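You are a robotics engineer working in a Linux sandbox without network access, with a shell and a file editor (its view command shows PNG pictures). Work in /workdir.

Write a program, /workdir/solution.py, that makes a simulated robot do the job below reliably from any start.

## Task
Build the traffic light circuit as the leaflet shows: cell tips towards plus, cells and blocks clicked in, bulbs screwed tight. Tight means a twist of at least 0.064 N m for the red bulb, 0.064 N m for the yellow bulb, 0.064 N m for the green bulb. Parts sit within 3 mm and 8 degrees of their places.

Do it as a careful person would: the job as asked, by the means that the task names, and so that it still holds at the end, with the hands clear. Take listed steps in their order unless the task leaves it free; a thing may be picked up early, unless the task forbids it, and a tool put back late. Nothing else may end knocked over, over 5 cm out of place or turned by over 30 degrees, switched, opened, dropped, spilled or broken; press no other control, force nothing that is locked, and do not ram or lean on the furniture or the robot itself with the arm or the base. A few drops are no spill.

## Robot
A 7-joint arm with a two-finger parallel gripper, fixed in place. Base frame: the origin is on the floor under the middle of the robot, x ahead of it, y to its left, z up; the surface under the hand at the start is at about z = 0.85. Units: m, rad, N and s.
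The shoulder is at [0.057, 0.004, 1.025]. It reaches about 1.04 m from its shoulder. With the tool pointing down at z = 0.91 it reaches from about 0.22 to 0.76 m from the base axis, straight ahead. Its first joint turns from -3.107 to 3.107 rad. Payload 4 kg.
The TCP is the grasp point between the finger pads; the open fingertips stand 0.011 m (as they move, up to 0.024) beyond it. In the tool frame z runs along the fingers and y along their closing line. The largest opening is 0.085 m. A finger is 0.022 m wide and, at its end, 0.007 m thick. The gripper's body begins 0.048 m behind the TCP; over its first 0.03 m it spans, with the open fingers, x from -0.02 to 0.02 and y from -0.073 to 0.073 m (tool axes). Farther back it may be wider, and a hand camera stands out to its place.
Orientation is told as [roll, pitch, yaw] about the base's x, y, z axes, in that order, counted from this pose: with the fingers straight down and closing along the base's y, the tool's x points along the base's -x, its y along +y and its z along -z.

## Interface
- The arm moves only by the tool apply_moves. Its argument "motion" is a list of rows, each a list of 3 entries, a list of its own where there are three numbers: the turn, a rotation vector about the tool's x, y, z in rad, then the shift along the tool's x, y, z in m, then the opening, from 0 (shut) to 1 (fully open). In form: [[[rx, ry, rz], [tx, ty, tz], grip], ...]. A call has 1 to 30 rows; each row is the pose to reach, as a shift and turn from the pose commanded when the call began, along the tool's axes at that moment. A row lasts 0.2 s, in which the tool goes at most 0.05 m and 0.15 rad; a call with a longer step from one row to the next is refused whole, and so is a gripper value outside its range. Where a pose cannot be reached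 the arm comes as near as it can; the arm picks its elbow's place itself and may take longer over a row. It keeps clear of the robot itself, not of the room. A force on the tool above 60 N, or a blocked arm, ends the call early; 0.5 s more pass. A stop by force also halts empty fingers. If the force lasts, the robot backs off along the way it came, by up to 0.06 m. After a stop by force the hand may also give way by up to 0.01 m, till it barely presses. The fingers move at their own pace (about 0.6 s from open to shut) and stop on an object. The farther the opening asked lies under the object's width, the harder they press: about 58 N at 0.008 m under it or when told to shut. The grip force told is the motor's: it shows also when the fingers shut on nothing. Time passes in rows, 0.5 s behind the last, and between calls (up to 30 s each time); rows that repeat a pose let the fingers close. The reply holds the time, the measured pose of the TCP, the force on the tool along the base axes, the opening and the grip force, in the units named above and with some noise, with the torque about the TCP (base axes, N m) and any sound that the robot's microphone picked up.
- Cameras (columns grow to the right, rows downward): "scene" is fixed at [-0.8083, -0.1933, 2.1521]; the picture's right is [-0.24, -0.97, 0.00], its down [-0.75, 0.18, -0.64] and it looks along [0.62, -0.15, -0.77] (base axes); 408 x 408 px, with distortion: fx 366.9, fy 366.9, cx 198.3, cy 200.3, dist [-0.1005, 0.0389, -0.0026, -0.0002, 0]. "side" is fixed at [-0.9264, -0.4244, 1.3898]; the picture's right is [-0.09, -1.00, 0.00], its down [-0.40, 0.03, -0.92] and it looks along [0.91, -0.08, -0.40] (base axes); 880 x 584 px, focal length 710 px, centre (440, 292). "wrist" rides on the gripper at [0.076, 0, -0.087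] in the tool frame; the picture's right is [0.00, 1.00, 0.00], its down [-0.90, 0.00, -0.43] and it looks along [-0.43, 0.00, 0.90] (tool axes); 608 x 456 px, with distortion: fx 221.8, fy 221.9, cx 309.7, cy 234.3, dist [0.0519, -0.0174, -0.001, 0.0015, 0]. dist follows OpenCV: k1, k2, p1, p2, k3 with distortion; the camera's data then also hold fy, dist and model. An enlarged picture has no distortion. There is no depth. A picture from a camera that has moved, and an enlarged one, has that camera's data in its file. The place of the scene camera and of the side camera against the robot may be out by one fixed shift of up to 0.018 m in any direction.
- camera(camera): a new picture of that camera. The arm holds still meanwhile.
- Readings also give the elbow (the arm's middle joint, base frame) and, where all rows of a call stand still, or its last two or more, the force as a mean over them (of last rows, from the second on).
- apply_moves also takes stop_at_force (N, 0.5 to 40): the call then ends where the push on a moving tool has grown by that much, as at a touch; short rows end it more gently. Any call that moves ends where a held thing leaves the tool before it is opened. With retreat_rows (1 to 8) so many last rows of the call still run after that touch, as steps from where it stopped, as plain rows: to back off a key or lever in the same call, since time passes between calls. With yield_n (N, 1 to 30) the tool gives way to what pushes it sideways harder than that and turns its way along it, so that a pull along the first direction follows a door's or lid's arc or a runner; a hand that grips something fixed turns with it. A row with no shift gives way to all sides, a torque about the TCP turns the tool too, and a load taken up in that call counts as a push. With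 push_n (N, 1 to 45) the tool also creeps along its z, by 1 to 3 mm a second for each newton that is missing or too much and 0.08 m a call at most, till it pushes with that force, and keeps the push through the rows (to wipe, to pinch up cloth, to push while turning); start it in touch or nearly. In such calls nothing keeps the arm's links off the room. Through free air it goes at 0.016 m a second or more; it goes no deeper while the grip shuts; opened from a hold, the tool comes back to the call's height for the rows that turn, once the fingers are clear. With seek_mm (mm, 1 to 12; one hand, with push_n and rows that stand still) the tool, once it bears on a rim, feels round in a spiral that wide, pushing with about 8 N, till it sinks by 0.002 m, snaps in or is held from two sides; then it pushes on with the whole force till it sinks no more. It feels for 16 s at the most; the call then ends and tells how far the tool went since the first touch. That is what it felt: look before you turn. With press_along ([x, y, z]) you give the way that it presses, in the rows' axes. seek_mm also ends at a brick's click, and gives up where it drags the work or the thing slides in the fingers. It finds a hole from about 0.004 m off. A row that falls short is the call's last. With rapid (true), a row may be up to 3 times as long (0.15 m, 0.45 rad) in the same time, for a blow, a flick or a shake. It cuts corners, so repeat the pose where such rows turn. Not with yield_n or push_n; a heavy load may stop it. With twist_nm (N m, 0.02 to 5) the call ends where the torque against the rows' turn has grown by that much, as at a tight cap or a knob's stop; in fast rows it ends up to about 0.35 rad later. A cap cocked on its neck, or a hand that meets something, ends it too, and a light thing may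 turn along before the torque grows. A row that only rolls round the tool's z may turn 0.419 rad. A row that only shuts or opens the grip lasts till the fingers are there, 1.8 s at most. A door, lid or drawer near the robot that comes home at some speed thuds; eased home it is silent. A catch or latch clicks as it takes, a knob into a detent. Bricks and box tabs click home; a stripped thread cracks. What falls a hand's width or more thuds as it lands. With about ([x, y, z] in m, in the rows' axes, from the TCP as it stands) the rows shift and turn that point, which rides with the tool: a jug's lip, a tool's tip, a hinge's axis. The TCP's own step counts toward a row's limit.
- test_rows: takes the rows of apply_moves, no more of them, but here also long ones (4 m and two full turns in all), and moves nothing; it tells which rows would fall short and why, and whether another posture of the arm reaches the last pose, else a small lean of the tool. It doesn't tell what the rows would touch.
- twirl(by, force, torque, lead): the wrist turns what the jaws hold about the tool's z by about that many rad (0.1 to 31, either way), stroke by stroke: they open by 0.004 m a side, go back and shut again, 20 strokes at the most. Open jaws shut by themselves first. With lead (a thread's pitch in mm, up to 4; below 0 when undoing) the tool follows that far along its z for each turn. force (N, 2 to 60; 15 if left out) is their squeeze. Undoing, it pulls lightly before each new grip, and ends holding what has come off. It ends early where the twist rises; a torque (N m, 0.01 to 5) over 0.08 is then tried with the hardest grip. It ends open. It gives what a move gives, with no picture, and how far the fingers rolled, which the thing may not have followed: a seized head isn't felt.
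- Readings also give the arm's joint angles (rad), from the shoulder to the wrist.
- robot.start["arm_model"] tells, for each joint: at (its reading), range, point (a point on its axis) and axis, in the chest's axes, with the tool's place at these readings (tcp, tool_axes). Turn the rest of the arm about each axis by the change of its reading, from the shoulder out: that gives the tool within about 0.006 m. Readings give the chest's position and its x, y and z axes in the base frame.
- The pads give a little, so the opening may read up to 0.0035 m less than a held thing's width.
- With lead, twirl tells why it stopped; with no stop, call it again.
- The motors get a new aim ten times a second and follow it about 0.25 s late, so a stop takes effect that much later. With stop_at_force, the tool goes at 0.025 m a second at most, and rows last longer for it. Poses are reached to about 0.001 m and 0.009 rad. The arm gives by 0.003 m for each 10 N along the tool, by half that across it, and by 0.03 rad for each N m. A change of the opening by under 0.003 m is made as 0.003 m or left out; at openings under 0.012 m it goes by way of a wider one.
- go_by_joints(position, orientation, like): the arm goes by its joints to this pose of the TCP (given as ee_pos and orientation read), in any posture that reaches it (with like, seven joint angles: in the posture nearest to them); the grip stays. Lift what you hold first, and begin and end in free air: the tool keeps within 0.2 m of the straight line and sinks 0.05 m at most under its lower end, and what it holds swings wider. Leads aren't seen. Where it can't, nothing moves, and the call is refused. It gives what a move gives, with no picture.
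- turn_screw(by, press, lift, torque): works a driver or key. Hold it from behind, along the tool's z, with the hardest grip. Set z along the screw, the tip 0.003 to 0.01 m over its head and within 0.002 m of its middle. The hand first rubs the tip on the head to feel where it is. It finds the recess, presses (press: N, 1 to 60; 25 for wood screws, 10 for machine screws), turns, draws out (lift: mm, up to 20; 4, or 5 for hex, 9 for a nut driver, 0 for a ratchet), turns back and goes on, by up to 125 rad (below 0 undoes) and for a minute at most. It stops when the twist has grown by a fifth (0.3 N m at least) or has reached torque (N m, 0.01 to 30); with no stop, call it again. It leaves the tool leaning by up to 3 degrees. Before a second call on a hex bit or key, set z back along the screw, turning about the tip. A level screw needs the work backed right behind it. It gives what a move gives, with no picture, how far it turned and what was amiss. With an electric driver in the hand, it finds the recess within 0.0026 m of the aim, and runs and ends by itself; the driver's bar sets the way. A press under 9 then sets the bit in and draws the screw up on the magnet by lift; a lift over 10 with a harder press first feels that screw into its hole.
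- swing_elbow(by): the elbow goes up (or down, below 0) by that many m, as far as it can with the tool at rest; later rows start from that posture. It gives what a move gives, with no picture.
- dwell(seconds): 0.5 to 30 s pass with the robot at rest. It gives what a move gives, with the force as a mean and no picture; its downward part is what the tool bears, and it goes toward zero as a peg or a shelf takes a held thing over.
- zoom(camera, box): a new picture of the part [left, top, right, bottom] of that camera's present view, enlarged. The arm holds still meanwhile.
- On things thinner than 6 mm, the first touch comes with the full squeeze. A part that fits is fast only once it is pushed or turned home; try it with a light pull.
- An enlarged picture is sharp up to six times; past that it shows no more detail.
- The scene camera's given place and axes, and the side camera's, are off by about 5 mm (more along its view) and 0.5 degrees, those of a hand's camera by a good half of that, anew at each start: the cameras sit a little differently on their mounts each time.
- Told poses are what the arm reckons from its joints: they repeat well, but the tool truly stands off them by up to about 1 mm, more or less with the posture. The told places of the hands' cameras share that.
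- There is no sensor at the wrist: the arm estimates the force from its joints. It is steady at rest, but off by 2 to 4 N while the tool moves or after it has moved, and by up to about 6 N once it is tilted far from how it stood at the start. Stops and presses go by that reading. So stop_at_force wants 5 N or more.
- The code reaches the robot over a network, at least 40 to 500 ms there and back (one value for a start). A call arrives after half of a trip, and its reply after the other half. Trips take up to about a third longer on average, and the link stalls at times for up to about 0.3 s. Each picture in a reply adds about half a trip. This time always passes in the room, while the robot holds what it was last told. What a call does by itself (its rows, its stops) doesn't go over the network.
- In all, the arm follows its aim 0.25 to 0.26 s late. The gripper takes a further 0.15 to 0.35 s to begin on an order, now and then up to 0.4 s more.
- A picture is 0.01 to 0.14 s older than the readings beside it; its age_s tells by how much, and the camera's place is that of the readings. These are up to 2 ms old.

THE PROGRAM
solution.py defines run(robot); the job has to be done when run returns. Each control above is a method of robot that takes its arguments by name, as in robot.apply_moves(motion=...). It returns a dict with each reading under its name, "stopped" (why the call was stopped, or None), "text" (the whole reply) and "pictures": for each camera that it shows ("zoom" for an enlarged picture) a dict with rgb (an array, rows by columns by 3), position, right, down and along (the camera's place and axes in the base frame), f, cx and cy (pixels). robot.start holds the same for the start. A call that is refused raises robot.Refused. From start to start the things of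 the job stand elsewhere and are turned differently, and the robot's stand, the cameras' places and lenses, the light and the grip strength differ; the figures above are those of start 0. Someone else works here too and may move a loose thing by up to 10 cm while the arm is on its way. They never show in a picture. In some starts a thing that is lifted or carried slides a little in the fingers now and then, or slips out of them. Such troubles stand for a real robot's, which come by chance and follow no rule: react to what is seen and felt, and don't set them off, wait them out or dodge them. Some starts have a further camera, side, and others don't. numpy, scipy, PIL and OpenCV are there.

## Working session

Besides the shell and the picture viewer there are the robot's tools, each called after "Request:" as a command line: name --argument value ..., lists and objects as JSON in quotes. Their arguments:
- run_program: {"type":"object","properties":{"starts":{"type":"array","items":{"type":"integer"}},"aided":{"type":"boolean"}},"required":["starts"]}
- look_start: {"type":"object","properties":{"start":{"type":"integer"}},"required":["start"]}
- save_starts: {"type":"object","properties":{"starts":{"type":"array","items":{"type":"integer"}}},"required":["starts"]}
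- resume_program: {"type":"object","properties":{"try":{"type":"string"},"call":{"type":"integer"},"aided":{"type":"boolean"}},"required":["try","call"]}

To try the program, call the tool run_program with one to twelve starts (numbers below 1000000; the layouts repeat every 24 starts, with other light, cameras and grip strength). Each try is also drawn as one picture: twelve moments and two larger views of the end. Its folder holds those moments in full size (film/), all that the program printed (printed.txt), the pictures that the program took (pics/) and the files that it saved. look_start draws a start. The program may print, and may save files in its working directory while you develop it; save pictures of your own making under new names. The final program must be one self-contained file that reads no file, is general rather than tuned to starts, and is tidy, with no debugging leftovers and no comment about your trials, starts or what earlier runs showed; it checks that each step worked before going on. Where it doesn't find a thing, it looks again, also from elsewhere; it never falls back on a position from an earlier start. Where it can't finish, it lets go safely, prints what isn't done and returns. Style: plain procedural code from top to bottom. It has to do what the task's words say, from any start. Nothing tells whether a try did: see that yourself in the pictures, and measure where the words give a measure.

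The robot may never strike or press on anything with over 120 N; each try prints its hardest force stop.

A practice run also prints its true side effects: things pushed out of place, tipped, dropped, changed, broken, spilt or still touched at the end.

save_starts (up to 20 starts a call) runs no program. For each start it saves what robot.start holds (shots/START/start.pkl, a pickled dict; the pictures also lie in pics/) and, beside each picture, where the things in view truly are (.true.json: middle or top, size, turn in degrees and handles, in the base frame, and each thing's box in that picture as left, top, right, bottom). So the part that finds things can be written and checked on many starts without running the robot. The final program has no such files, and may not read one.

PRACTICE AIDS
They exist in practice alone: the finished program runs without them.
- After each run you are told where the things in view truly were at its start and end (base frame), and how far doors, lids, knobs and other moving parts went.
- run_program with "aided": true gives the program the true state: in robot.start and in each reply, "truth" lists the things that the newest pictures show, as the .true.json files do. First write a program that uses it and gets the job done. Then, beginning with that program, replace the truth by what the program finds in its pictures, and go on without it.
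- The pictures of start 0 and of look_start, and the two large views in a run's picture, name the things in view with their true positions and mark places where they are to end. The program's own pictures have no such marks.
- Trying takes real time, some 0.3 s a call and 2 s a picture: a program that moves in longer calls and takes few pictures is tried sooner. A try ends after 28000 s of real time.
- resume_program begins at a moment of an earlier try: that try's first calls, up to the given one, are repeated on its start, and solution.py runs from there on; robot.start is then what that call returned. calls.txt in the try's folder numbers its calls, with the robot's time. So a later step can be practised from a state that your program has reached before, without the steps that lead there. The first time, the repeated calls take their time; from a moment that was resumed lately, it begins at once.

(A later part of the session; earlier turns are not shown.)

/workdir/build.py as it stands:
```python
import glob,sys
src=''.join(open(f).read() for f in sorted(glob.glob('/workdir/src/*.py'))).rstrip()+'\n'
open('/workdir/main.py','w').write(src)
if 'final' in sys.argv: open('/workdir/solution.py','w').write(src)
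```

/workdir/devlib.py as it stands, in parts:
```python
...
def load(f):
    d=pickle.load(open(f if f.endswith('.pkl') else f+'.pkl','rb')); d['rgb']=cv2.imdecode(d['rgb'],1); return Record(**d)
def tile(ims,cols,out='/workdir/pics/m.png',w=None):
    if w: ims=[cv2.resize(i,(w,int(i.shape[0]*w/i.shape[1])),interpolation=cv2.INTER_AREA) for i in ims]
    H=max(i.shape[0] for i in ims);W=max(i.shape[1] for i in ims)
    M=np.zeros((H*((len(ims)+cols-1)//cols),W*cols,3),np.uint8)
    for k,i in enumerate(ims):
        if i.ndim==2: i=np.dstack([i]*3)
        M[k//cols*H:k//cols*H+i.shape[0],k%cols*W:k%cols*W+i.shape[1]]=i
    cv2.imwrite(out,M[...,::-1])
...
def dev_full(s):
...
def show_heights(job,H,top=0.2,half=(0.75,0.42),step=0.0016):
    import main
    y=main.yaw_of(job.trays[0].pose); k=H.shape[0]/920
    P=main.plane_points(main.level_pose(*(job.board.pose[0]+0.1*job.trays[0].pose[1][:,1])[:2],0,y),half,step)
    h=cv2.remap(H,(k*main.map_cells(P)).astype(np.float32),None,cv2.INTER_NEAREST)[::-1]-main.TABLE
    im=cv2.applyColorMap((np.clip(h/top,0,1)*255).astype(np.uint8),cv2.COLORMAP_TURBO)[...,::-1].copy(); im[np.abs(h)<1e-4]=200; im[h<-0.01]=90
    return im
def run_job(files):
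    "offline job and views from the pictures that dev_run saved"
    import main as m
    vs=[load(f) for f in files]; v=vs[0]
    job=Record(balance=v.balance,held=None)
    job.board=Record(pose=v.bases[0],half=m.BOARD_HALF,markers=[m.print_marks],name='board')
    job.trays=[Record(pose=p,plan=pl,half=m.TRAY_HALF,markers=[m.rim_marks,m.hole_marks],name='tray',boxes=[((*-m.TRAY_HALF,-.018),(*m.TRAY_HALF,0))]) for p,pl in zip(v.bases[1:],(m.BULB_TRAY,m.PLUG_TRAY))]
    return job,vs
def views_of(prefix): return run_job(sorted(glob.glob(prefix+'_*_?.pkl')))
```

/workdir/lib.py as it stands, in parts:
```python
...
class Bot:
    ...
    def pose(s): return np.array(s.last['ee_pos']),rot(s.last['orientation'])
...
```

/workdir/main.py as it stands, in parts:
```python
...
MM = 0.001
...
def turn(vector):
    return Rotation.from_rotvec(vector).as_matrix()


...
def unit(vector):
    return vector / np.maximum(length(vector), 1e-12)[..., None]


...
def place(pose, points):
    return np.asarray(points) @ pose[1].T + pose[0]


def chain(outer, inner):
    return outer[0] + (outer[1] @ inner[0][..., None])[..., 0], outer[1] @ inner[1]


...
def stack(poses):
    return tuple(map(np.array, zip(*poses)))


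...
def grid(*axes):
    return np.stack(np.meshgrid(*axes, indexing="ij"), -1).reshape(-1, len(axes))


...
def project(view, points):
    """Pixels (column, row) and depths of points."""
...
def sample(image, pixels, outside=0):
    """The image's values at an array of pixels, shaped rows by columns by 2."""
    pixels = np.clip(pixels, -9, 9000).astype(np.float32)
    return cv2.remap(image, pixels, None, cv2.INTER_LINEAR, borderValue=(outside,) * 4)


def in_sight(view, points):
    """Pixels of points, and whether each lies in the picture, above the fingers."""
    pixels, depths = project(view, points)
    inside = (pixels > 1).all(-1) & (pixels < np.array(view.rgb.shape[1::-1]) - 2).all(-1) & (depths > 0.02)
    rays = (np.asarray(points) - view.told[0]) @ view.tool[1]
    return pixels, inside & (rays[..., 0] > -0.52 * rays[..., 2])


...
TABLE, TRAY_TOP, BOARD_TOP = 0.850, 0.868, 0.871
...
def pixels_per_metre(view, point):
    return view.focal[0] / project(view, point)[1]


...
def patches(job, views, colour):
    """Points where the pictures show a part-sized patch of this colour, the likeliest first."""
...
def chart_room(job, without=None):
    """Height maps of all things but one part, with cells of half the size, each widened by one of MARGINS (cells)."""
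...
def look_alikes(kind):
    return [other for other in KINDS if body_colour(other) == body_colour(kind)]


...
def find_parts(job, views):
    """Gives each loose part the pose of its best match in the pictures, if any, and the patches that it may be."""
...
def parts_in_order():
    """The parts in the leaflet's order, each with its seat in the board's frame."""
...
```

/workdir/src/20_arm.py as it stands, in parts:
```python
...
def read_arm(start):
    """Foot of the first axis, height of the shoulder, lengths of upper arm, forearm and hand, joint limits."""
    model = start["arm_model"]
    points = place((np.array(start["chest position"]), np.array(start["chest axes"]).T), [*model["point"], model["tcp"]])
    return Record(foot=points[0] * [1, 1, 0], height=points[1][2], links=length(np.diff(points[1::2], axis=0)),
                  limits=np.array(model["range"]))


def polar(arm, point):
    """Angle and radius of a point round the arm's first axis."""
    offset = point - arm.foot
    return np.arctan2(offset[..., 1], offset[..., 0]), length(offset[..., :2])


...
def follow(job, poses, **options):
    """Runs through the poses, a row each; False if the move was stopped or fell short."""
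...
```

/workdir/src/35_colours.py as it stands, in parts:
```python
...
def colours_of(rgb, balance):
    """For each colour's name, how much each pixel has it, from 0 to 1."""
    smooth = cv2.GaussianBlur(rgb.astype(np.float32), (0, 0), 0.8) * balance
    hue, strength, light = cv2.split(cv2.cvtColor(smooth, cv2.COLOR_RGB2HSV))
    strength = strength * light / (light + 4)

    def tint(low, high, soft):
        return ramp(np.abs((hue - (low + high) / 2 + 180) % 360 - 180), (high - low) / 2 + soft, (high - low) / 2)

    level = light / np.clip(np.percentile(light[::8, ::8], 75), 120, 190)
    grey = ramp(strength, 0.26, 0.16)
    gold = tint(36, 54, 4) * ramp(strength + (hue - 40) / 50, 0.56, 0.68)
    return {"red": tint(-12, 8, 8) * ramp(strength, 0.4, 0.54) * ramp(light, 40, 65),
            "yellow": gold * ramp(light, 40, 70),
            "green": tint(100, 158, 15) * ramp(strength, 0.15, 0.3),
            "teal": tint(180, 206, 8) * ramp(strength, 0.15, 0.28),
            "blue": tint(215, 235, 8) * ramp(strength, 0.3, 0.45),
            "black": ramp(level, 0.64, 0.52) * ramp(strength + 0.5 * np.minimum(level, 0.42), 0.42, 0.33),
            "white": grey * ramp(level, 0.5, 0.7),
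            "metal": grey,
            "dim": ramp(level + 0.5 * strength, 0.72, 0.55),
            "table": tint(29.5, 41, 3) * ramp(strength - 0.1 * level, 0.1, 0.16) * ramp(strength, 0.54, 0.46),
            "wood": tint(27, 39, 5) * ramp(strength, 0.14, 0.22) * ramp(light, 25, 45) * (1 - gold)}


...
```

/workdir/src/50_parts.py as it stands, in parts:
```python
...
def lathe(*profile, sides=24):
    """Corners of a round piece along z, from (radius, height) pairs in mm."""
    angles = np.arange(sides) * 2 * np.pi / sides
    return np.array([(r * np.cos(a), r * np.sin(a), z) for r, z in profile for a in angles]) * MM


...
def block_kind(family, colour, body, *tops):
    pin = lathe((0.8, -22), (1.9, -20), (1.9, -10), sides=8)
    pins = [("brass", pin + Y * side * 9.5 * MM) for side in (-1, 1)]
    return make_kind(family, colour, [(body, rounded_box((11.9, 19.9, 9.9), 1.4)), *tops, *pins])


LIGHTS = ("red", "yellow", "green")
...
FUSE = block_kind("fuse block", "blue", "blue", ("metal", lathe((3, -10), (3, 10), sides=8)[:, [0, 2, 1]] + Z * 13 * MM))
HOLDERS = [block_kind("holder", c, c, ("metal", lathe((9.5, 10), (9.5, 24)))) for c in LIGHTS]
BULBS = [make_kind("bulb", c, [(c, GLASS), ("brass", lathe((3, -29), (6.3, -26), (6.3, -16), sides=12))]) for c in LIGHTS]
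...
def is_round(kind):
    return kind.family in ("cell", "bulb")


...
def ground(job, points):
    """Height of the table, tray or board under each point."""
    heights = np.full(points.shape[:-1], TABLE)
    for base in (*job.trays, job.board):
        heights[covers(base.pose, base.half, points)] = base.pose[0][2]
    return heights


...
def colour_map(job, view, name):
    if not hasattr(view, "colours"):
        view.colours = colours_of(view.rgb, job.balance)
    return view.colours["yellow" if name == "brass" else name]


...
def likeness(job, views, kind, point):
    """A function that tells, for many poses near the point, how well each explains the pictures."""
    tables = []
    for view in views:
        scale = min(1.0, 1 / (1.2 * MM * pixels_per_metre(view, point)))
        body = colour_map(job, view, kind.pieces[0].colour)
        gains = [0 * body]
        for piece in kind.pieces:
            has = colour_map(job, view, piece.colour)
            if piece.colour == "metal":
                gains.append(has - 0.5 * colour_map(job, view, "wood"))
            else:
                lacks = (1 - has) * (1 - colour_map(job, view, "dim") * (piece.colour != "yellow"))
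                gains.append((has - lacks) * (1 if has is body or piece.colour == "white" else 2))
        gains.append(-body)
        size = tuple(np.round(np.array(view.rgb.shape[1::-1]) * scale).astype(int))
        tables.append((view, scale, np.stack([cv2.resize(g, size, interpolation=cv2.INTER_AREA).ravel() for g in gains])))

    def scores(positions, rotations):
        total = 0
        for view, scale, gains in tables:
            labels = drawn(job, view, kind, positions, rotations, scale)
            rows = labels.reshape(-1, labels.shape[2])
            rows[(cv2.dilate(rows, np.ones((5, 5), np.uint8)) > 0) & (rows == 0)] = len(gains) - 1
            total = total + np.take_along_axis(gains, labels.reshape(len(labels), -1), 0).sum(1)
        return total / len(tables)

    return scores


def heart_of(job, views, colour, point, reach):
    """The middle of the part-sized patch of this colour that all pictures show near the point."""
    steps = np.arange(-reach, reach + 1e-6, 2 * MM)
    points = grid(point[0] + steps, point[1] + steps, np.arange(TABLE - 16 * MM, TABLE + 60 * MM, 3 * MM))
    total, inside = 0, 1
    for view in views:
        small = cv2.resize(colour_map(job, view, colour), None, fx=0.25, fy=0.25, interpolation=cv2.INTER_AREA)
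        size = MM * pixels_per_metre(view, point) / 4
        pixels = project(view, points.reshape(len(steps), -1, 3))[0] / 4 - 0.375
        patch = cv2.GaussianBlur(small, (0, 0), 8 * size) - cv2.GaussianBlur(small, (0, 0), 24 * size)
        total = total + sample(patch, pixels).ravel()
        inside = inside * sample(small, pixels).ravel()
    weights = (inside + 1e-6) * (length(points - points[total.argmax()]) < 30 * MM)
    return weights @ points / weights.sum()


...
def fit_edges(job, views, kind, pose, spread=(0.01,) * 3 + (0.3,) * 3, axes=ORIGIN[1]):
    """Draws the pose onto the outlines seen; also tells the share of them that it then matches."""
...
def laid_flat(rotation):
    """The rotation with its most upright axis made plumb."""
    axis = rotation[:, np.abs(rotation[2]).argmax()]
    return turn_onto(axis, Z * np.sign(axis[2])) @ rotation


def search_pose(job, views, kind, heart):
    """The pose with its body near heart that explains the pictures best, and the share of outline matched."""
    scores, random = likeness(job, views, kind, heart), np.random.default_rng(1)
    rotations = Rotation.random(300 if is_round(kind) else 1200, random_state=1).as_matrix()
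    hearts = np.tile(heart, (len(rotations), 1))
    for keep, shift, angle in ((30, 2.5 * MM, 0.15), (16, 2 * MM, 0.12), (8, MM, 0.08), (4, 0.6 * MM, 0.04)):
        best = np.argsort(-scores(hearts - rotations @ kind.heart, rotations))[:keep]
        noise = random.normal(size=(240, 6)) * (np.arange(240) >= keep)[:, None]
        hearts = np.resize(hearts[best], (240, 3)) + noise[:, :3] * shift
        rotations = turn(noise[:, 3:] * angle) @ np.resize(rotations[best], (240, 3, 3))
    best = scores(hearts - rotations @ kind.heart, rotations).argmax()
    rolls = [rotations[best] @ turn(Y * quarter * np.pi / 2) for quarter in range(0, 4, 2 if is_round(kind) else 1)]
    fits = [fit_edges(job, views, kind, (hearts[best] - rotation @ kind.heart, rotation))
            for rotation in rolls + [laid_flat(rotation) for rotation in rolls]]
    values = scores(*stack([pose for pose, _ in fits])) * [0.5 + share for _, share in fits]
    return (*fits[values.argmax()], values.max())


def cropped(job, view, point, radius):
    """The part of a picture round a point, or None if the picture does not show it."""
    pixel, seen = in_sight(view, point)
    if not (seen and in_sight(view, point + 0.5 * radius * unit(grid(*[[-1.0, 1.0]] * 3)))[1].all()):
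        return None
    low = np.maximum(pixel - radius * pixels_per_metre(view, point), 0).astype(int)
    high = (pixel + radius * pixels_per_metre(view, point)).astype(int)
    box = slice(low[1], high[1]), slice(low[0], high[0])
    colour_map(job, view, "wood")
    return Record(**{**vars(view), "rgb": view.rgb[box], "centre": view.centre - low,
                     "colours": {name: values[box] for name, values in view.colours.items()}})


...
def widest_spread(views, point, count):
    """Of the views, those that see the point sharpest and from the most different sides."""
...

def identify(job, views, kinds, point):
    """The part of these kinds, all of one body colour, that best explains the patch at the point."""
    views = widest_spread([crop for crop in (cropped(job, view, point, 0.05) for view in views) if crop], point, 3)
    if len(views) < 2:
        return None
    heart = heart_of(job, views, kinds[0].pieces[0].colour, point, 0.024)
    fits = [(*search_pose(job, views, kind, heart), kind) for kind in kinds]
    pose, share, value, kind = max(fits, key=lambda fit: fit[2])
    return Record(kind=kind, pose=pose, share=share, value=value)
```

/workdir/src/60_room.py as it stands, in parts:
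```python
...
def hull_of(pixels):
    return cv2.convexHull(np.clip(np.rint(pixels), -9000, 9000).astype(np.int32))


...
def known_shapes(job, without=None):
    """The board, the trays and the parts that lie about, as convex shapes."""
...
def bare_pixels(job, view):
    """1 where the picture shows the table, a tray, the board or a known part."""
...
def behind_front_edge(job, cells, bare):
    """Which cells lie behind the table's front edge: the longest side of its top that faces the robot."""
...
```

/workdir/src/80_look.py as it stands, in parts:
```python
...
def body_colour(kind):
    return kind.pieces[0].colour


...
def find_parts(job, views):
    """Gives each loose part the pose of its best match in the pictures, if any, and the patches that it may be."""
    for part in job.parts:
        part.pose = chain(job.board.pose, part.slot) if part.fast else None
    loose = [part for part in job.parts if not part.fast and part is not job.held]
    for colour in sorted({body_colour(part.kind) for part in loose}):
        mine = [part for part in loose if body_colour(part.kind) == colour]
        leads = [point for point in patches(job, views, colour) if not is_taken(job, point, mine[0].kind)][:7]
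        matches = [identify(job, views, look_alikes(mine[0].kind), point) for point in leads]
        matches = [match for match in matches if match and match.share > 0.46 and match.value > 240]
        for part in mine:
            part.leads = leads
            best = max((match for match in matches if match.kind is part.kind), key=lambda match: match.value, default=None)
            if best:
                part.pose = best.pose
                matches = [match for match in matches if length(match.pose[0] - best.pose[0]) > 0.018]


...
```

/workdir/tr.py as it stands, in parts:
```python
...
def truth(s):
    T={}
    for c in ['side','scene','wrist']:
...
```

```bash
cd /workdir
ls data/0 | tr '\n' ' ' | cut -c1-900; echo; cat src/60_room.py; cat > t1.py <<'E'
import numpy as np,main as m,devlib,cv2
from scipy.optimize import least_squares
# ring radii and height from seated holder
job,vs=devlib.views_of('runs/018_start0/d049')
seat=m.chain(job.board.pose,(np.array([-25,-2,10])*m.MM,np.eye(3)))
obs=[]
for v in vs:
  for r0,sg in((9.5,-1),(7.3,1)):
    for a in np.arange(0,6.28,.15):
        rr=np.arange(-1.2,1.2,.05)+r0; d=np.array([np.cos(a),np.sin(a),0])
        px=m.project(v,m.place(seat,(rr[:,None]*d+[0,0,24])*m.MM))[0]
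        s=cv2.GaussianBlur(m.sample(v.rgb[...,2].astype(np.float32),px[None]),(0,0),2)[0]; g=np.gradient(s)*sg; k=g.argmax()
        if g[k]>2 and 2<k<len(g)-3: obs.append((v,sg,d,px[k]))
def res(x):
    o=[]
    for v,sg,d,p in obs:
        P=m.place(seat,(np.array([x[0],x[1],x[2]])+d*(x[3] if sg<0 else x[4]))*m.MM); q=m.project(v,P)[0]; n=m.unit(m.project(v,P+seat[1]@np.cross(m.Z,d)*m.MM)[0]-q)[::-1]*[1,-1]
        o.append((q-p)@n)
    return o
r=least_squares(res,[0,0,24,9.5,7.3],loss='cauchy',f_scale=.5); print(r.x,np.std(r.fun),len(obs))
E
python3 t1.py
```

```text
H.npy cal0.pkl cal1.pkl cal2.pkl cal3.pkl calib.pk p00_0.pkl p00_1.pkl p00_2.pkl p01_0.pkl p01_1.pkl p01_2.pkl p02_0.pkl p02_1.pkl p02_2.pkl p03_0.pkl p03_1.pkl p03_2.pkl p04_0.pkl p04_1.pkl p04_2.pkl p05_0.pkl p05_1.pkl p05_2.pkl p06_0.pkl p06_1.pkl p06_2.pkl p07_0.pkl p07_1.pkl p07_2.pkl p08_0.pkl p08_1.pkl p08_2.pkl p09_0.pkl p09_1.pkl p09_2.pkl p10_0.pkl p10_1.pkl p10_2.pkl p11_0.pkl p11_1.pkl p11_2.pkl poses.pk ring0.pkl ring1.pkl ring2.pkl sv0.pkl sv1.pkl sv2.pkl sv3.pkl sv4.pkl sv5.pkl sv6.pkl sv7.pkl sv8.pkl sv9.pkl sz0.pkl sz1.pkl sz2.pkl sz3.pkl sz4.pkl sz5.pkl sz6.pkl sz7.pkl sz8.pkl sz9.pkl trays.pk 

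# ---------------------------------------------------------------- what stands in the way

CELL_SIZE, MAP_HALF = 2.5 * MM, 1.15
LEVELS = TABLE + np.r_[np.arange(0, 60, 5), np.arange(60, 160, 10), np.arange(160, 361, 25)] * MM


def map_cells(points):
    """Column and row of the map under each point, with fractions."""
    return (points[..., :2] + MAP_HALF) / CELL_SIZE


def hull_of(pixels):
    return cv2.convexHull(np.clip(np.rint(pixels), -9000, 9000).astype(np.int32))


def shapes_of(kind, pose):
    return [place(pose, piece.points) for piece in kind.pieces]


def known_shapes(job, without=None):
    """The board, the trays and the parts that lie about, as convex shapes."""
    shapes = [box_corners(base.pose, *box) for base in (job.board, *job.trays) for box in base.boxes]
    for part in job.parts:
        if part.pose is not None and part is not without:
            shapes += shapes_of(part.kind, part.pose)
    return shapes


def bare_pixels(job, view):
    """1 where the picture shows the table, a tray, the board or a known part."""
    bare = (colour_map(job, view, "table") > 0.5).astype(np.uint8)
    known = np.zeros_like(bare)
    for shape in job.surveyed:
        pixels, depths = project(view, shape)
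        if depths.min() > 0.03 and np.abs(pixels).max() < 1500:
            cv2.fillConvexPoly(known, hull_of(pixels), 1)
    spill = 2 * int(3.5 * MM * pixels_per_metre(view, view.pose[0] + 0.45 * view.pose[1][:, 2])) + 3
    return cv2.morphologyEx(bare | cv2.dilate(known, np.ones((spill, spill))), cv2.MORPH_OPEN, np.ones((3, 3)))


def behind_front_edge(job, cells, bare):
    """Which cells lie behind the table's front edge: the longest side of its top that faces the robot."""
    _, labels = cv2.connectedComponents(cv2.morphologyEx(bare.astype(np.uint8), cv2.MORPH_OPEN, np.ones((9, 9))))
    top = labels == np.bincount(labels[labels > 0]).argmax()
    corners = cv2.convexHull(cells[top.ravel()].astype(np.float32))[:, 0]
    sides = np.roll(corners, -1, 0) - corners
    inward = unit(sides)[:, ::-1] * [-1, 1]
    front = (length(sides) * (((corners - job.arm.foot[:2]) * inward).sum(1) > 0)).argmax()
    return (cells - corners[front]) @ inward[front] > 12 * MM


def map_clutter(job, views):
    """Heights that things unknown may have: the lowest level at which pictures see past them."""
    count = int(2 * MAP_HALF / CELL_SIZE)
    cells = grid(np.arange(count), np.arange(count))[:, ::-1] * CELL_SIZE - MAP_HALF
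    masks = [bare_pixels(job, view) for view in views]
    heights = np.full(len(cells), LEVELS[-1], np.float32)
    left = length(cells - job.board.pose[0][:2]) < 0.8
    for level in LEVELS:
        points = np.c_[cells[left], np.full(left.sum(), level)]
        votes, looks = np.zeros((2, len(cells)))
        for view, mask in zip(views, masks):
            pixels, seen = in_sight(view, points)
            columns, rows = np.rint(pixels[seen]).astype(int).T
            votes[np.flatnonzero(left)[seen]] += mask[rows, columns]
            looks[np.flatnonzero(left)[seen]] += 1
        free = votes >= np.clip(looks / 2, 1, 2)
        if level == TABLE:
            free |= ~behind_front_edge(job, cells, ((votes == looks) & (looks > 1)).reshape(count, count))
        heights[free] = level
        left &= ~free
    heights = cv2.morphologyEx(heights.reshape(count, count), cv2.MORPH_OPEN, np.ones((3, 3)))
    return cv2.morphologyEx(cut_to_tops(views, heights), cv2.MORPH_CLOSE, np.ones((7, 7)))


def cut_to_tops(views, heights):
    """Lowers each low thing to the highest level at which the pictures agree on many of its edges."""
    tones = [np.log(cv2.GaussianBlur(view.rgb[..., 0], (0, 0), 1.0).astype(np.float32) + 25) for view in views]
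    labels, _ = ndimage.label(heights > LEVELS[1] - MM)
    for label, box in enumerate(ndimage.find_objects(labels), 1):
        box = tuple(slice(max(side.start - 3, 0), side.stop + 3) for side in box)
        mine, patch = labels[box] == label, heights[box]
        if max(mine.shape) * CELL_SIZE > 0.4:
            continue
        rows, columns = np.mgrid[box][:, :len(mine), :mine.shape[1]] * CELL_SIZE - MAP_HALF
        levels, counts = LEVELS[LEVELS < min(patch[mine].max(), TABLE + 0.15)], []
        for level in levels:
            points = np.stack([columns, rows, np.full(rows.shape, level)], -1)
            layers = np.array([from_above(view, points, tone) for view, tone in zip(views, tones)])
            slopes = np.stack(np.gradient(layers, axis=(1, 2)), -1)
            looks = np.isfinite(slopes).all(-1).sum(0)
            slopes = np.nan_to_num(slopes / (length(slopes)[..., None] + 0.03))
            agreed = cv2.blur(length(slopes.sum(0)) / np.maximum(looks, 3), (3, 3)) > 0.5
            counts.append((agreed & mine & (patch > level)).sum())
        top = max([TABLE, *levels[np.array(counts) >= max(12, 0.3 * max(counts))]])
        if top < TABLE + 0.065:
            patch[mine] = np.minimum(patch[mine], top + 6 * MM)
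    return heights


[-0.17171415  0.31869526 23.71191192  9.76970849  7.08766838] 1.4581858112678112 209
```

```bash
cd /workdir; python3 - <<'E'
import re
p='src/50_parts.py'; s=open(p).read()
s=s.replace('''HOLDERS = [block_kind("holder", c, c, ("metal", lathe((9.5, 10), (9.5, 24)))) for c in LIGHTS]''',
'''HOLDERS = [block_kind("holder", c, c, ("metal", lathe((9.6, 10), (9.6, 23.8))), ("metal", lathe((9.7, 23.9))),
                      ("bore", lathe((7.15, 23.95)))) for c in LIGHTS]''')
s=s.replace('''            if piece.colour == "metal":
                gains.append(has - 0.5 * colour_map(job, view, "wood"))
''','''            if piece.colour in ("metal", "bore"):
                shine = (has - np.median(has[::4, ::4])) * (piece.colour == "metal")
                gains.append(np.maximum(shine, 0.6 * body) - 0.5 * colour_map(job, view, "wood"))
''')
s=s.replace('''def heart_of(job, views, colour, point, reach):
    """The middle of the part-sized patch of this colour that all pictures show near the point."""
    steps = np.arange(-reach, reach + 1e-6, 2 * MM)
    points = grid(point[0] + steps, point[1] + steps, np.arange(TABLE - 16 * MM, TABLE + 60 * MM, 3 * MM))
''','''def heart_of(job, views, colour, point, lift):
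    """The middle of the part-sized patch of this colour that all pictures show near the point, lying on the ground."""
    steps = np.arange(-24, 25, 2) * MM
    points = grid(point[0] + steps, point[1] + steps, lift + np.arange(4, 26, 3) * MM)
    points[:, 2] += ground(job, points)
''')
old=s[s.index('def search_pose'):s.index('def cropped')]
new='''def search_pose(job, views, kind, heart, guesses):
    """The pose near heart, or near one of the guesses, that explains the pictures best."""
    scores, random = likeness(job, views, kind, heart), np.random.default_rng(1)
    rotations = Rotation.random(300 if is_round(kind) else 1200, random_state=1).as_matrix()
    hearts = np.tile(heart, (len(rotations), 1))
    for keep, shift, angle in ((30, 2.5 * MM, 0.15), (16, 2 * MM, 0.12), (8, MM, 0.08), (4, 0.6 * MM, 0.04)):
        best = np.argsort(-scores(hearts - rotations @ kind.heart, rotations))[:keep]
        noise = random.normal(size=(240, 6)) * (np.arange(240) >= keep)[:, None]
        hearts = np.resize(hearts[best], (240, 3)) + noise[:, :3] * shift
        rotations = turn(noise[:, 3:] * angle) @ np.resize(rotations[best], (240, 3, 3))
    best = scores(hearts - rotations @ kind.heart, rotations).argmax()
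    rolls = [rotations[best] @ turn(Y * quarter * np.pi / 2) for quarter in range(0, 4, 2 if is_round(kind) else 1)]
    starts = [(hearts[best] - rotation @ kind.heart, rotation) for rotation in rolls + [laid_flat(roll) for roll in rolls]]
    poses, shares = zip(*[fit_edges(job, views, kind, pose) for pose in starts + guesses])
    values = scores(*stack(poses)) * (0.5 + np.array(shares))
    best = values.argmax()
    return Record(kind=kind, pose=poses[best], share=shares[best], value=values[best])


'''
s=s.replace(old,new)
old=s[s.index('def identify'):]
new='''def identify(job, views, kinds, point, lift=0.0, guesses=()):
    """The part of these kinds, all of one body colour, that best explains the patch at the point."""
    views = widest_spread([crop for crop in (cropped(job, view, point, 0.05) for view in views) if crop], point, 3)
    if len(views) < 2:
        return Record(share=0.0, value=0.0)
    heart = heart_of(job, views, kinds[0].pieces[0].colour, point, lift)
    return max((search_pose(job, views, kind, heart, list(guesses)) for kind in kinds), key=lambda match: match.value)


'''
s=s.replace(old,new)
open(p,'w').write(s)
p='src/35_colours.py'; s=open(p).read()
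s=s.replace('''            "metal": grey,
''','''            "metal": grey,
            "bore": 1 - grey,
''')
open(p,'w').write(s)
E
python3 build.py
cat > t_parts.py <<'E'
import sys,numpy as np,main as m,devlib,time
from multiprocessing import Pool
def err(kind,a,b):
    d=np.linalg.norm(a[0]-b[0])*1000; t=np.degrees(np.arccos(min(1,a[1][:,2]@b[1][:,2])))
    if not m.is_round(kind): t=max(t,np.degrees(np.arccos(min(1,abs(a[1][:,1]@b[1][:,1])))))
    return d,t
def one(s):
    job=devlib.dev_full(s); out=[]; rng=np.random.default_rng(s)
    for i,f in enumerate(job.found):
        vs=[job.get(f'p{i:02d}_{k}') for k in range(3)]
        r=m.identify(job,vs,m.look_alikes(f.kind),f.pose[0]+rng.normal(size=3)*.003)
        d,t=err(f.kind,r.pose,f.pose); out.append((s,i,f.kind.name,r.kind is f.kind,d,t,r.share,r.value))
    return out
if __name__=='__main__':
    t=time.time(); R=sum(Pool(2).map(one,devlib.STARTS),[])
    for r in R:
        if not r[3] or r[4]>2 or r[5]>5 or r[6]<.58 or r[7]<400: print('%d %d %s %s d%.1f t%.0f sh%.2f v%.0f'%r)
    print(len(R),time.time()-t)
    for d in ('d037','d039','d049','d038'):
        job,vs=devlib.views_of('runs/018_start0/'+d); r=m.identify(job,vs,m.look_alikes(m.HOLDERS[1]),vs[0].fit[0])
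        print(d,r.kind.name,np.round(r.pose[0]*1000,1),'%.0f %.2f %.0f'%(np.degrees(np.arccos(r.pose[1][2,2])),r.share,r.value))
E
OMP_NUM_THREADS=1 python3 t_parts.py
```

```text
multiprocessing.pool.RemoteTraceback: 
"""
Traceback (most recent call last):
  File "/workdir/t_parts.py", line 12, in one
    d,t=err(f.kind,r.pose,f.pose); out.append((s,i,f.kind.name,r.kind is f.kind,d,t,r.share,r.value))
                   ^^^^^^
AttributeError: 'types.SimpleNamespace' object has no attribute 'pose'
"""

The above exception was the direct cause of the following exception:

Traceback (most recent call last):
  File "/workdir/t_parts.py", line 15, in <module>
    t=time.time(); R=sum(Pool(2).map(one,devlib.STARTS),[])
                         ~~~~~~~~~~~^^^^^^^^^^^^^^^^^^^
AttributeError: 'types.SimpleNamespace' object has no attribute 'pose'
```

```bash
cd /workdir; sed -i 's/^        d,t=err(f.kind,r.pose,f.pose)/        if not r.share: print("nocrop",s,i); continue\n&/' t_parts.py; OMP_NUM_THREADS=1 python3 t_parts.py
```

```text
nocrop 5 0
nocrop 5 1
nocrop 5 2
nocrop 5 3
nocrop 5 4
nocrop 5 5
nocrop 5 6
nocrop 5 8
nocrop 5 10
nocrop 5 11
nocrop 7 0
nocrop 7 1
nocrop 7 2
nocrop 7 3
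nocrop 7 4
nocrop 7 5
nocrop 7 6
nocrop 7 7
nocrop 7 8
nocrop 7 9
nocrop 7 10
nocrop 7 11
nocrop 13 0
nocrop 13 1
nocrop 13 3
nocrop 13 5
nocrop 13 6
nocrop 13 7
nocrop 13 8
nocrop 13 9
nocrop 13 10
nocrop 13 11
nocrop 16 0
nocrop 16 2
nocrop 16 4
nocrop 16 5
nocrop 16 6
nocrop 16 8
nocrop 16 10
nocrop 16 11
nocrop 20 0
nocrop 20 1
nocrop 20 2
nocrop 20 3
nocrop 20 4
nocrop 20 5
nocrop 20 6
nocrop 20 7
nocrop 20 8
nocrop 20 10
nocrop 20 11
nocrop 0 0
nocrop 0 1
nocrop 0 2
nocrop 0 3
nocrop 0 4
nocrop 0 5
nocrop 0 6
nocrop 0 7
nocrop 0 8
nocrop 0 9
nocrop 0 10
nocrop 0 11
nocrop 3 0
nocrop 3 1
nocrop 3 2
nocrop 3 3
nocrop 3 4
nocrop 3 5
nocrop 3 6
nocrop 3 7
nocrop 3 8
nocrop 3 9
nocrop 3 10
nocrop 3 11
nocrop 8 0
nocrop 8 2
nocrop 8 3
nocrop 8 4
nocrop 8 6
nocrop 8 7
nocrop 8 8
nocrop 8 11
nocrop 11 0
nocrop 11 2
nocrop 11 4
nocrop 11 7
nocrop 11 10
nocrop 11 11
19 11.098394870758057
d037 yellow holder [527.2  -3.5 878.3] 0 0.77 721
d039 yellow holder [527.1  -3.5 877.3] 0 0.76 773
d049 yellow holder [ 326.  -305.8  880.6] 6 0.47 185
d038 yellow bulb [ 189.8 -493.   884.2] 174 0.65 410
```

```bash
cd /workdir; python3 - <<'E'
p='src/50_parts.py'; s=open(p).read()
s=s.replace('''    values = scores(*stack(poses)) * (0.5 + np.array(shares))
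''','''    values = scores(*stack(poses)) * (0.5 + np.array(shares))
    values[is_round(kind) & (stack(poses)[1][:, 2, 2] < -0.7)] *= 0.5
''')
open(p,'w').write(s)
p='t_parts.py'; s=open(p).read()
s=s.replace("        r=m.identify(job,vs,m.look_alikes(f.kind)","        for v in vs: v.tool=(v.tool[0],v.tool[1]@m.turn(m.Y*-.5))\n        r=m.identify(job,vs,m.look_alikes(f.kind)",1)
open(p,'w').write(s)
E
python3 build.py; OMP_NUM_THREADS=1 python3 t_parts.py | tail -40
```

```text
0 6 yellow bulb True d0.5 t9 sh0.76 v500
0 7 red bulb True d0.1 t1 sh0.65 v332
0 9 green bulb True d0.1 t3 sh0.64 v340
5 8 red bulb True d0.4 t7 sh0.65 v306
7 8 green bulb True d0.2 t3 sh0.63 v318
13 8 green bulb True d0.3 t5 sh0.62 v341
16 8 red bulb True d0.3 t6 sh0.64 v320
108 69.37929248809814
d037 yellow holder [527.2  -3.5 878.3] 0 0.77 721
d039 yellow holder [527.1  -3.5 877.3] 0 0.76 773
d049 yellow holder [ 326.  -305.8  880.6] 6 0.47 185
d038 yellow bulb [ 189.9 -493.1  883.8] 6 0.58 410
```

```bash
cd /workdir; sed -i 's/matches = \[match for match in matches if match and match.share > 0.46/matches = [match for match in matches if match.share > 0.46/' src/80_look.py; python3 build.py; cat > t_sv.py <<'E'
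import sys,glob,pickle,numpy as np,main as m,devlib
def svjob(d):
    job,vs=devlib.run_job(sorted(glob.glob(d+'/*.pkl')))
    job.arm=m.read_arm(pickle.load(open('shots/%d/start.pkl'%(int(d.split('start')[1].split('/')[0])%24),'rb'))); job.parts=m.parts_in_order()
    return job,[v for v in vs if v.dist is None],[v for v in vs if v.dist is not None]
if __name__=='__main__':
  for d in sys.argv[2:]:
    job,sharp,wide=svjob(d)
    for c in sys.argv[1].split(','):
        for p in m.patches(job,sharp,c)[:7]:
            r=m.identify(job,sharp,[k for k in m.KINDS if m.body_colour(k)==c],p)
            n=sum(m.cropped(job,v,p,.05) is not None for v in sharp)
            print(c,np.round(p[:2],3),n,r.share and '%s %s tilt%.0f sh%.2f v%.0f'%(r.kind.name,np.round(r.pose[0],3),np.degrees(np.arccos(r.pose[1][2,2])),r.share,r.value))
E
python3 t_sv.py black,yellow runs/018_start0/sv1 runs/018_start0/sv2
```

```text
black [0.587 0.064] 1 0.0
black [ 0.446 -0.242] 5 yellow button block [ 0.45  -0.242  0.863] tilt112 sh0.54 v529
black [ 0.146 -0.746] 2 red button block [ 0.141 -0.752  0.867] tilt170 sh0.13 v395
black [ 0.404 -0.11 ] 5 red button block [ 0.413 -0.116  0.876] tilt1 sh0.75 v710
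black [ 0.485 -0.335] 3 yellow button block [ 0.487 -0.329  0.862] tilt167 sh0.44 v172
black [ 0.125 -0.773] 2 yellow button block [ 0.128 -0.767  0.87 ] tilt155 sh0.16 v350
black [0.197 0.154] 0 0.0
yellow [ 0.191 -0.494] 4 yellow bulb [ 0.19  -0.493  0.883] tilt7 sh0.45 v364
yellow [ 0.725 -0.068] 2 yellow holder [ 0.725 -0.07   0.867] tilt126 sh0.67 v923
yellow [ 0.461 -0.533] 3 yellow holder [ 0.454 -0.528  0.87 ] tilt112 sh0.32 v563
yellow [ 0.398 -0.494] 5 yellow holder [ 0.416 -0.493  0.871] tilt123 sh0.32 v577
yellow [-0.052 -0.83 ] 1 0.0
black [0.587 0.064] 3 green button block [0.589 0.063 0.862] tilt92 sh0.61 v595
black [ 0.446 -0.242] 5 yellow button block [ 0.449 -0.241  0.866] tilt115 sh0.51 v510
black [ 0.134 -0.758] 2 red button block [ 0.133 -0.758  0.881] tilt121 sh0.14 v483
black [ 0.485 -0.332] 3 red button block [ 0.489 -0.331  0.861] tilt159 sh0.32 v154
black [0.182 0.169] 0 0.0
black [ 0.404 -0.11 ] 4 red button block [ 0.414 -0.116  0.876] tilt2 sh0.60 v636
black [ 0.293 -0.851] 0 0.0
yellow [ 0.191 -0.494] 3 yellow bulb [ 0.191 -0.493  0.883] tilt2 sh0.52 v408
yellow [0.518 0.001] 4 yellow holder [ 0.527 -0.003  0.875] tilt1 sh0.67 v487
yellow [ 0.464 -0.53 ] 3 yellow holder [ 0.449 -0.534  0.878] tilt116 sh0.37 v639
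yellow [ 0.41  -0.485] 4 yellow holder [ 0.419 -0.491  0.872] tilt140 sh0.24 v492
yellow [-0.076 -0.833] 1 0.0
```

```bash
cd /workdir; cat tr.py | head -20; cat > t1.py <<'E'
import numpy as np,tr,pickle,main as m
for s in range(24):
    T=tr.truth(s); T=list(T.values()) if isinstance(T,dict) else T
    arm=m.read_arm(pickle.load(open(f'shots/{s}/start.pkl','rb')))
    b=[t for t in T if t['name']=='circuit board'][0]; a0,r0=m.polar(arm,np.array(b['centre']))
    P=[m.polar(arm,np.array(t['centre'])) for t in T if any(k in t['name'] for k in('cell','fuse block','bulb','button')) and 'board' not in t['name']]
    P=sorted((round(np.degrees(a-a0)),round(float(r),2)) for a,r in P)
    print(s,'%.0f %.2f'%(np.degrees(a0),r0),len(P),P[:2],P[-2:],'rmax',max(P,key=lambda p:p[1]))
E
python3 t1.py
```

```text
import json,sys,glob
def truth(s):
    T={}
    for c in ['side','scene','wrist']:
        try: d=json.load(open(f'/workdir/shots/{s}/pics/000_{c}.true.json'))
        except FileNotFoundError: continue
        for t in d['things']:
            T[(t['name'],tuple(t['centre']))]=t
    return list(T.values())
if __name__=='__main__':
  for s in map(int,sys.argv[1:]):
    print('== start',s)
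    for t in sorted(truth(s),key=lambda t:t['name']):
        print('  %-22s'%t['name'],t['centre'],t['size'],t['yaw'],t['tilt'],{k:v for k,v in t.items() if k not in('name','centre','size','yaw','tilt','box','foot_top_z')})
0 -53 0.41 12 [(-44, 0.52), (-42, 0.48)] [(47, 0.67), (60, 0.53)] rmax (47, 0.67)
1 -50 0.49 12 [(-40, 0.6), (-33, 0.68)] [(47, 0.65), (48, 0.48)] rmax (-25, 0.74)
2 -52 0.42 12 [(-40, 0.58), (-39, 0.51)] [(42, 0.62), (55, 0.45)] rmax (-32, 0.66)
3 -8 0.37 12 [(-51, 0.44), (-46, 0.62)] [(45, 0.4), (61, 0.4)] rmax (-46, 0.62)
4 -44 0.36 12 [(-42, 0.35), (-42, 0.57)] [(47, 0.5), (58, 0.49)] rmax (38, 0.68)
5 -13 0.43 12 [(-39, 0.6), (-33, 0.62)] [(44, 0.4), (45, 0.54)] rmax (-30, 0.81)
6 -39 0.50 12 [(-43, 0.52), (-37, 0.57)] [(33, 0.57), (43, 0.53)] rmax (21, 0.72)
7 -54 0.38 12 [(-48, 0.53), (-42, 0.54)] [(49, 0.61), (66, 0.51)] rmax (30, 0.63)
8 -53 0.53 12 [(-28, 0.5), (-28, 0.79)] [(42, 0.68), (45, 0.51)] rmax (-28, 0.79)
9 -43 0.41 12 [(-48, 0.56), (-46, 0.53)] [(34, 0.64), (44, 0.44)] rmax (-32, 0.67)
10 -7 0.36 12 [(-46, 0.52), (-38, 0.6)] [(54, 0.59), (63, 0.44)] rmax (24, 0.63)
11 -37 0.52 12 [(-44, 0.49), (-41, 0.57)] [(28, 0.73), (43, 0.63)] rmax (3, 0.8)
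12 -43 0.41 12 [(-52, 0.47), (-47, 0.43)] [(42, 0.54), (45, 0.45)] rmax (-24, 0.63)
13 -44 0.42 12 [(-51, 0.48), (-45, 0.53)] [(43, 0.54), (44, 0.65)] rmax (42, 0.77)
14 -15 0.45 12 [(-38, 0.6), (-30, 0.67)] [(44, 0.55), (53, 0.56)] rmax (-27, 0.73)
15 -58 0.42 12 [(-39, 0.47), (-38, 0.6)] [(50, 0.49), (57, 0.4)] rmax (-24, 0.73)
16 -44 0.54 12 [(-38, 0.6), (-30, 0.5)] [(32, 0.7), (37, 0.61)] rmax (-28, 0.82)
17 -36 0.46 12 [(-45, 0.53), (-33, 0.7)] [(38, 0.52), (46, 0.62)] rmax (-33, 0.7)
18 -45 0.40 12 [(-47, 0.49), (-44, 0.35)] [(41, 0.71), (50, 0.58)] rmax (41, 0.71)
19 -48 0.49 12 [(-46, 0.56), (-41, 0.59)] [(48, 0.56), (49, 0.69)] rmax (40, 0.72)
20 -42 0.41 12 [(-50, 0.45), (-39, 0.6)] [(43, 0.64), (50, 0.52)] rmax (-36, 0.68)
21 -16 0.41 12 [(-41, 0.53), (-36, 0.6)] [(46, 0.55), (63, 0.47)] rmax (-23, 0.72)
22 -13 0.43 12 [(-40, 0.59), (-32, 0.56)] [(43, 0.62), (52, 0.43)] rmax (-23, 0.7)
23 -51 0.39 12 [(-55, 0.54), (-45, 0.53)] [(53, 0.37), (56, 0.55)] rmax (33, 0.62)
```

```bash
cd /workdir; awk '$2>346 && $2<362' runs/018_start0/calls.txt | tr '\n' ';'; python3 - <<'E'
import devlib,numpy as np,main as m
v=devlib.load('runs/018_start0/d026_reach_for_bad_0'); print(v.tool[0],v.tool[1][:,2]); w=devlib.load('runs/018_start0/d028_reach_0'); print(w.tool[0],w.tool[1][:,2],w.fit[0])
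devlib.tile([v.rgb,w.rgb],2,w=500)
E
cat > solution.py <<'E'
def run(robot):
    print(robot.start['text'][:700])
E
```

```text
230 347.8 s apply_moves;231 351.1 s apply_moves;232 352.8 s apply_moves;233 352.9 s zoom;234 355.9 s apply_moves;235 357.2 s apply_moves;236 361.2 s apply_moves;237 361.4 s zoom;[ 0.7224971  -0.07065078  0.93268397] [ 0.01218845  0.03416974 -0.99934172]
[ 0.7243239  -0.06914511  0.93161336] [-0.03402418 -0.08933329 -0.99542047] [ 0.72401434 -0.07245929  0.87086176]
```

View /workdir/pics/m.png

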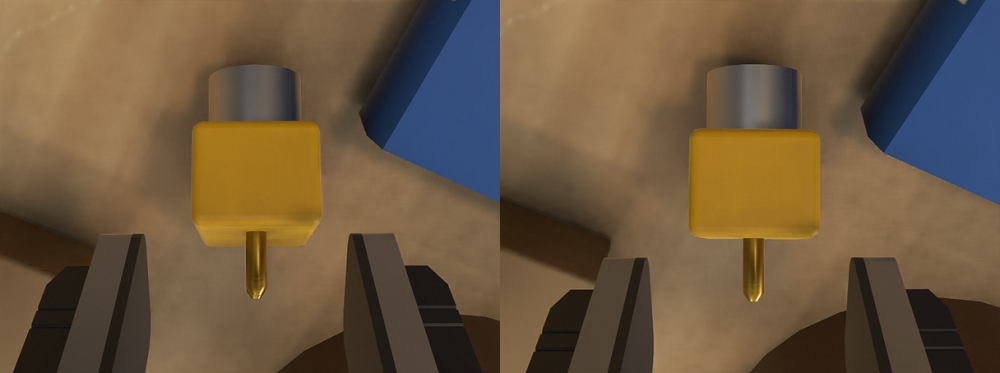

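Request:
resume_program --try "018_start0" --call 234

```text
start 0: the program ran to its end; ended at 356 s after 0 calls; force stops 0; side effects: atlas is still touched; picture: runs/020_start0/film.png
truly, at the start (base frame, m): circuit board middle [0.306, -0.324, 0.871], turned -139.0 degrees; round cell middle [0.084, -0.362, 0.881], turned 77.0 degrees; round cell middle [0.019, -0.475, 0.881], turned 138.0 degrees; fuse block middle [-0.005, -0.517, 0.875], turned -138.0 degrees; red bulb holder middle [0.548, -0.138, 0.879], turned -135.0 degrees; yellow bulb holder middle [0.725, -0.072, 0.871], turned 161.0 degrees; green bulb holder middle [0.605, -0.081, 0.879], turned -135.0 degrees; red bulb middle [0.132, -0.548, 0.877], turned -138.0 degrees; yellow bulb middle [0.191, -0.494, 0.877], turned -138.0 degrees; green bulb middle [0.073, -0.602, 0.877], turned -138.0 degrees; red button block middle [0.414, -0.117, 0.876], turned -135.0 degrees; yellow button block middle [0.451, -0.243, 0.865], turned -135.0 degrees; green button block middle [0.588, 0.062, 0.862], turned -158.0 degrees; plug block board middle [0.509, -0.099, 0.859], turned -135.0 degrees; parcel tape roll middle [0.735, -0.184, 0.874], turned 45.0 degrees; board marker middle [0.463, -0.364, 0.859], turned 49.0 degrees
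truly, at the end (base frame, m): circuit board middle [0.306, -0.324, 0.871], turned -139.0 degrees; round cell middle [0.372, -0.357, 0.887], turned -139.0 degrees; round cell middle [0.328, -0.394, 0.887], turned -139.0 degrees; fuse block middle [0.233, -0.384, 0.878], turned 40.0 degrees; red bulb holder middle [0.37, -0.268, 0.883], turned -139.0 degrees; yellow bulb holder middle [0.725, -0.072, 0.871], turned 161.0 degrees; green bulb holder middle [0.604, -0.082, 0.879], turned -135.0 degrees; red bulb middle [0.132, -0.548, 0.878], turned -138.0 degrees; yellow bulb middle [0.191, -0.494, 0.878], turned -138.0 degrees; green bulb middle [0.073, -0.602, 0.878], turned -138.0 degrees; red button block middle [0.414, -0.117, 0.876], turned -135.0 degrees; yellow button block middle [0.451, -0.243, 0.865], turned -135.0 degrees; green button block middle [0.588, 0.062, 0.862], turned -158.0 degrees; parcel tape roll middle [0.735, -0.184, 0.874], turned 45.0 degrees; pocket atlas middle [0.866, -0.053, 0.861], turned -8.0 degrees; plug block board middle [0.509, -0.099, 0.859], turned -135.0 degrees
clock: 355.9
ee_pos: [0.7256, -0.0737, 0.8934]
orientation: [0.009, 0.036, -1.911]
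wrist_force: [-1.1, 1.1, 7.2]
wrist_torque: [-0.15, -0.51, 0.14]
finger_gap: 0.0328
grip_force: 0.1
joint angles: [-0.22, 1.023, -0.305, 0.719, 0.229, 1.408, 1.255]
elbow: [0.408, -0.0838, 1.2458]
joints allow a turn about the tool's z of: [4.712, -1.92]
chest position: [-0.0, -0.0002, 1.0248]
chest axes: [[1.0, 0.0, 0.0002], [0.0, 1.0, 0.0], [-0.0002, 0.0, 1.0]]
```

```bash
cd /workdir; python3 - <<'E'
p='src/60_room.py'; s=open(p).read()
old=s[s.index('def bare_pixels'):s.index('def behind_front_edge')]
new='''def ground_shown(job, view):
    """For each pixel, the top of the table, tray, board or part that it shows; inf where it shows something else."""
    tops = np.zeros(view.rgb.shape[:2], np.float32)
    for shape in sorted(job.surveyed, key=lambda shape: shape[:, 2].max()):
        pixels, depths = project(view, shape)
        if depths.min() > 0.03 and np.abs(pixels).max() < 1500:
            cv2.fillConvexPoly(tops, hull_of(pixels), shape[:, 2].max())
    spill = 2 * int(3.5 * MM * pixels_per_metre(view, view.pose[0] + 0.45 * view.pose[1][:, 2])) + 3
    near, table = cv2.dilate(tops, np.ones((spill, spill))), colour_map(job, view, "table") > 0.5
    bare = cv2.morphologyEx((table | (near > 0)).astype(np.uint8), cv2.MORPH_OPEN, np.ones((3, 3)))
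    return np.where(bare, np.where(table & (tops == 0), TABLE, near), np.inf)


'''
s=s.replace(old,new)
s=s.replace("masks = [bare_pixels(job, view) for view in views]","grounds = [ground_shown(job, view) for view in views]")
old=s[s.index('        votes, looks = np.zeros((2'):s.index('        heights[free] = level')]
new='''        clear, blocked, hidden = np.zeros((3, len(cells)))
        for view, tops in zip(views, grounds):
            pixels, seen = in_sight(view, points)
            columns, rows = np.rint(pixels[seen]).astype(int).T
            shown, which = tops[rows, columns], np.flatnonzero(left)[seen]
            clear[which] += shown < level + MM
            blocked[which] += np.isinf(shown)
            hidden[which] += np.isfinite(shown)
        free = (clear >= np.clip(blocked, 1, 2)) | (hidden > 3 * blocked)
        if level == TABLE:
            free |= ~behind_front_edge(job, cells, ((blocked == 0) & (hidden > 1)).reshape(count, count))
'''
s=s.replace(old,new)
s=s.replace("clear, blocked, hidden =","clear, blocked, known =").replace("hidden[which]","known[which]").replace("(hidden > 3","(known > 3").replace("(hidden > 1)","(known > 1)")
open(p,'w').write(s)
E
python3 build.py; cat > t_map.py <<'E'
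import sys,time,numpy as np,main as m,devlib,t_sv,tr,cv2
ims=[]
for d in sys.argv[1:]:
    job,sharp,wide=t_sv.svjob(d); s=int(d.split('start')[1].split('/')[0])%24
    job.board.boxes=[((*-m.BOARD_HALF,-.02),(*m.BOARD_HALF,0)),*np.array(m.CRADLE)*m.MM]
    m.find_parts(job,sharp); job.surveyed=m.known_shapes(job); t=time.time(); job.clutter=None; job.far_views=wide; m.chart_room(job); print(time.time()-t)
    im=devlib.show_heights(job,job.room[1],top=.1,half=(0.65,0.36),step=.001); ims.append(im)
devlib.tile(ims,1)
E
rm -f pics/m.png; python3 t_map.py runs/018_start0/sv1; python3 tr.py 0 | grep -v -E "cell|bulb|block" | cut -c1-110
```

```text
10.254344940185547
== start 0
  board marker           [0.463, -0.364, 0.859] [0.13, 0.018, 0.018] 49.0 0 {}
  circuit board          [0.306, -0.324, 0.871] [0.24, 0.2, 0.043] -139.0 0 {}
  parcel tape roll       [0.735, -0.184, 0.874] [0.11, 0.105, 0.048] 45.0 0 {}
```

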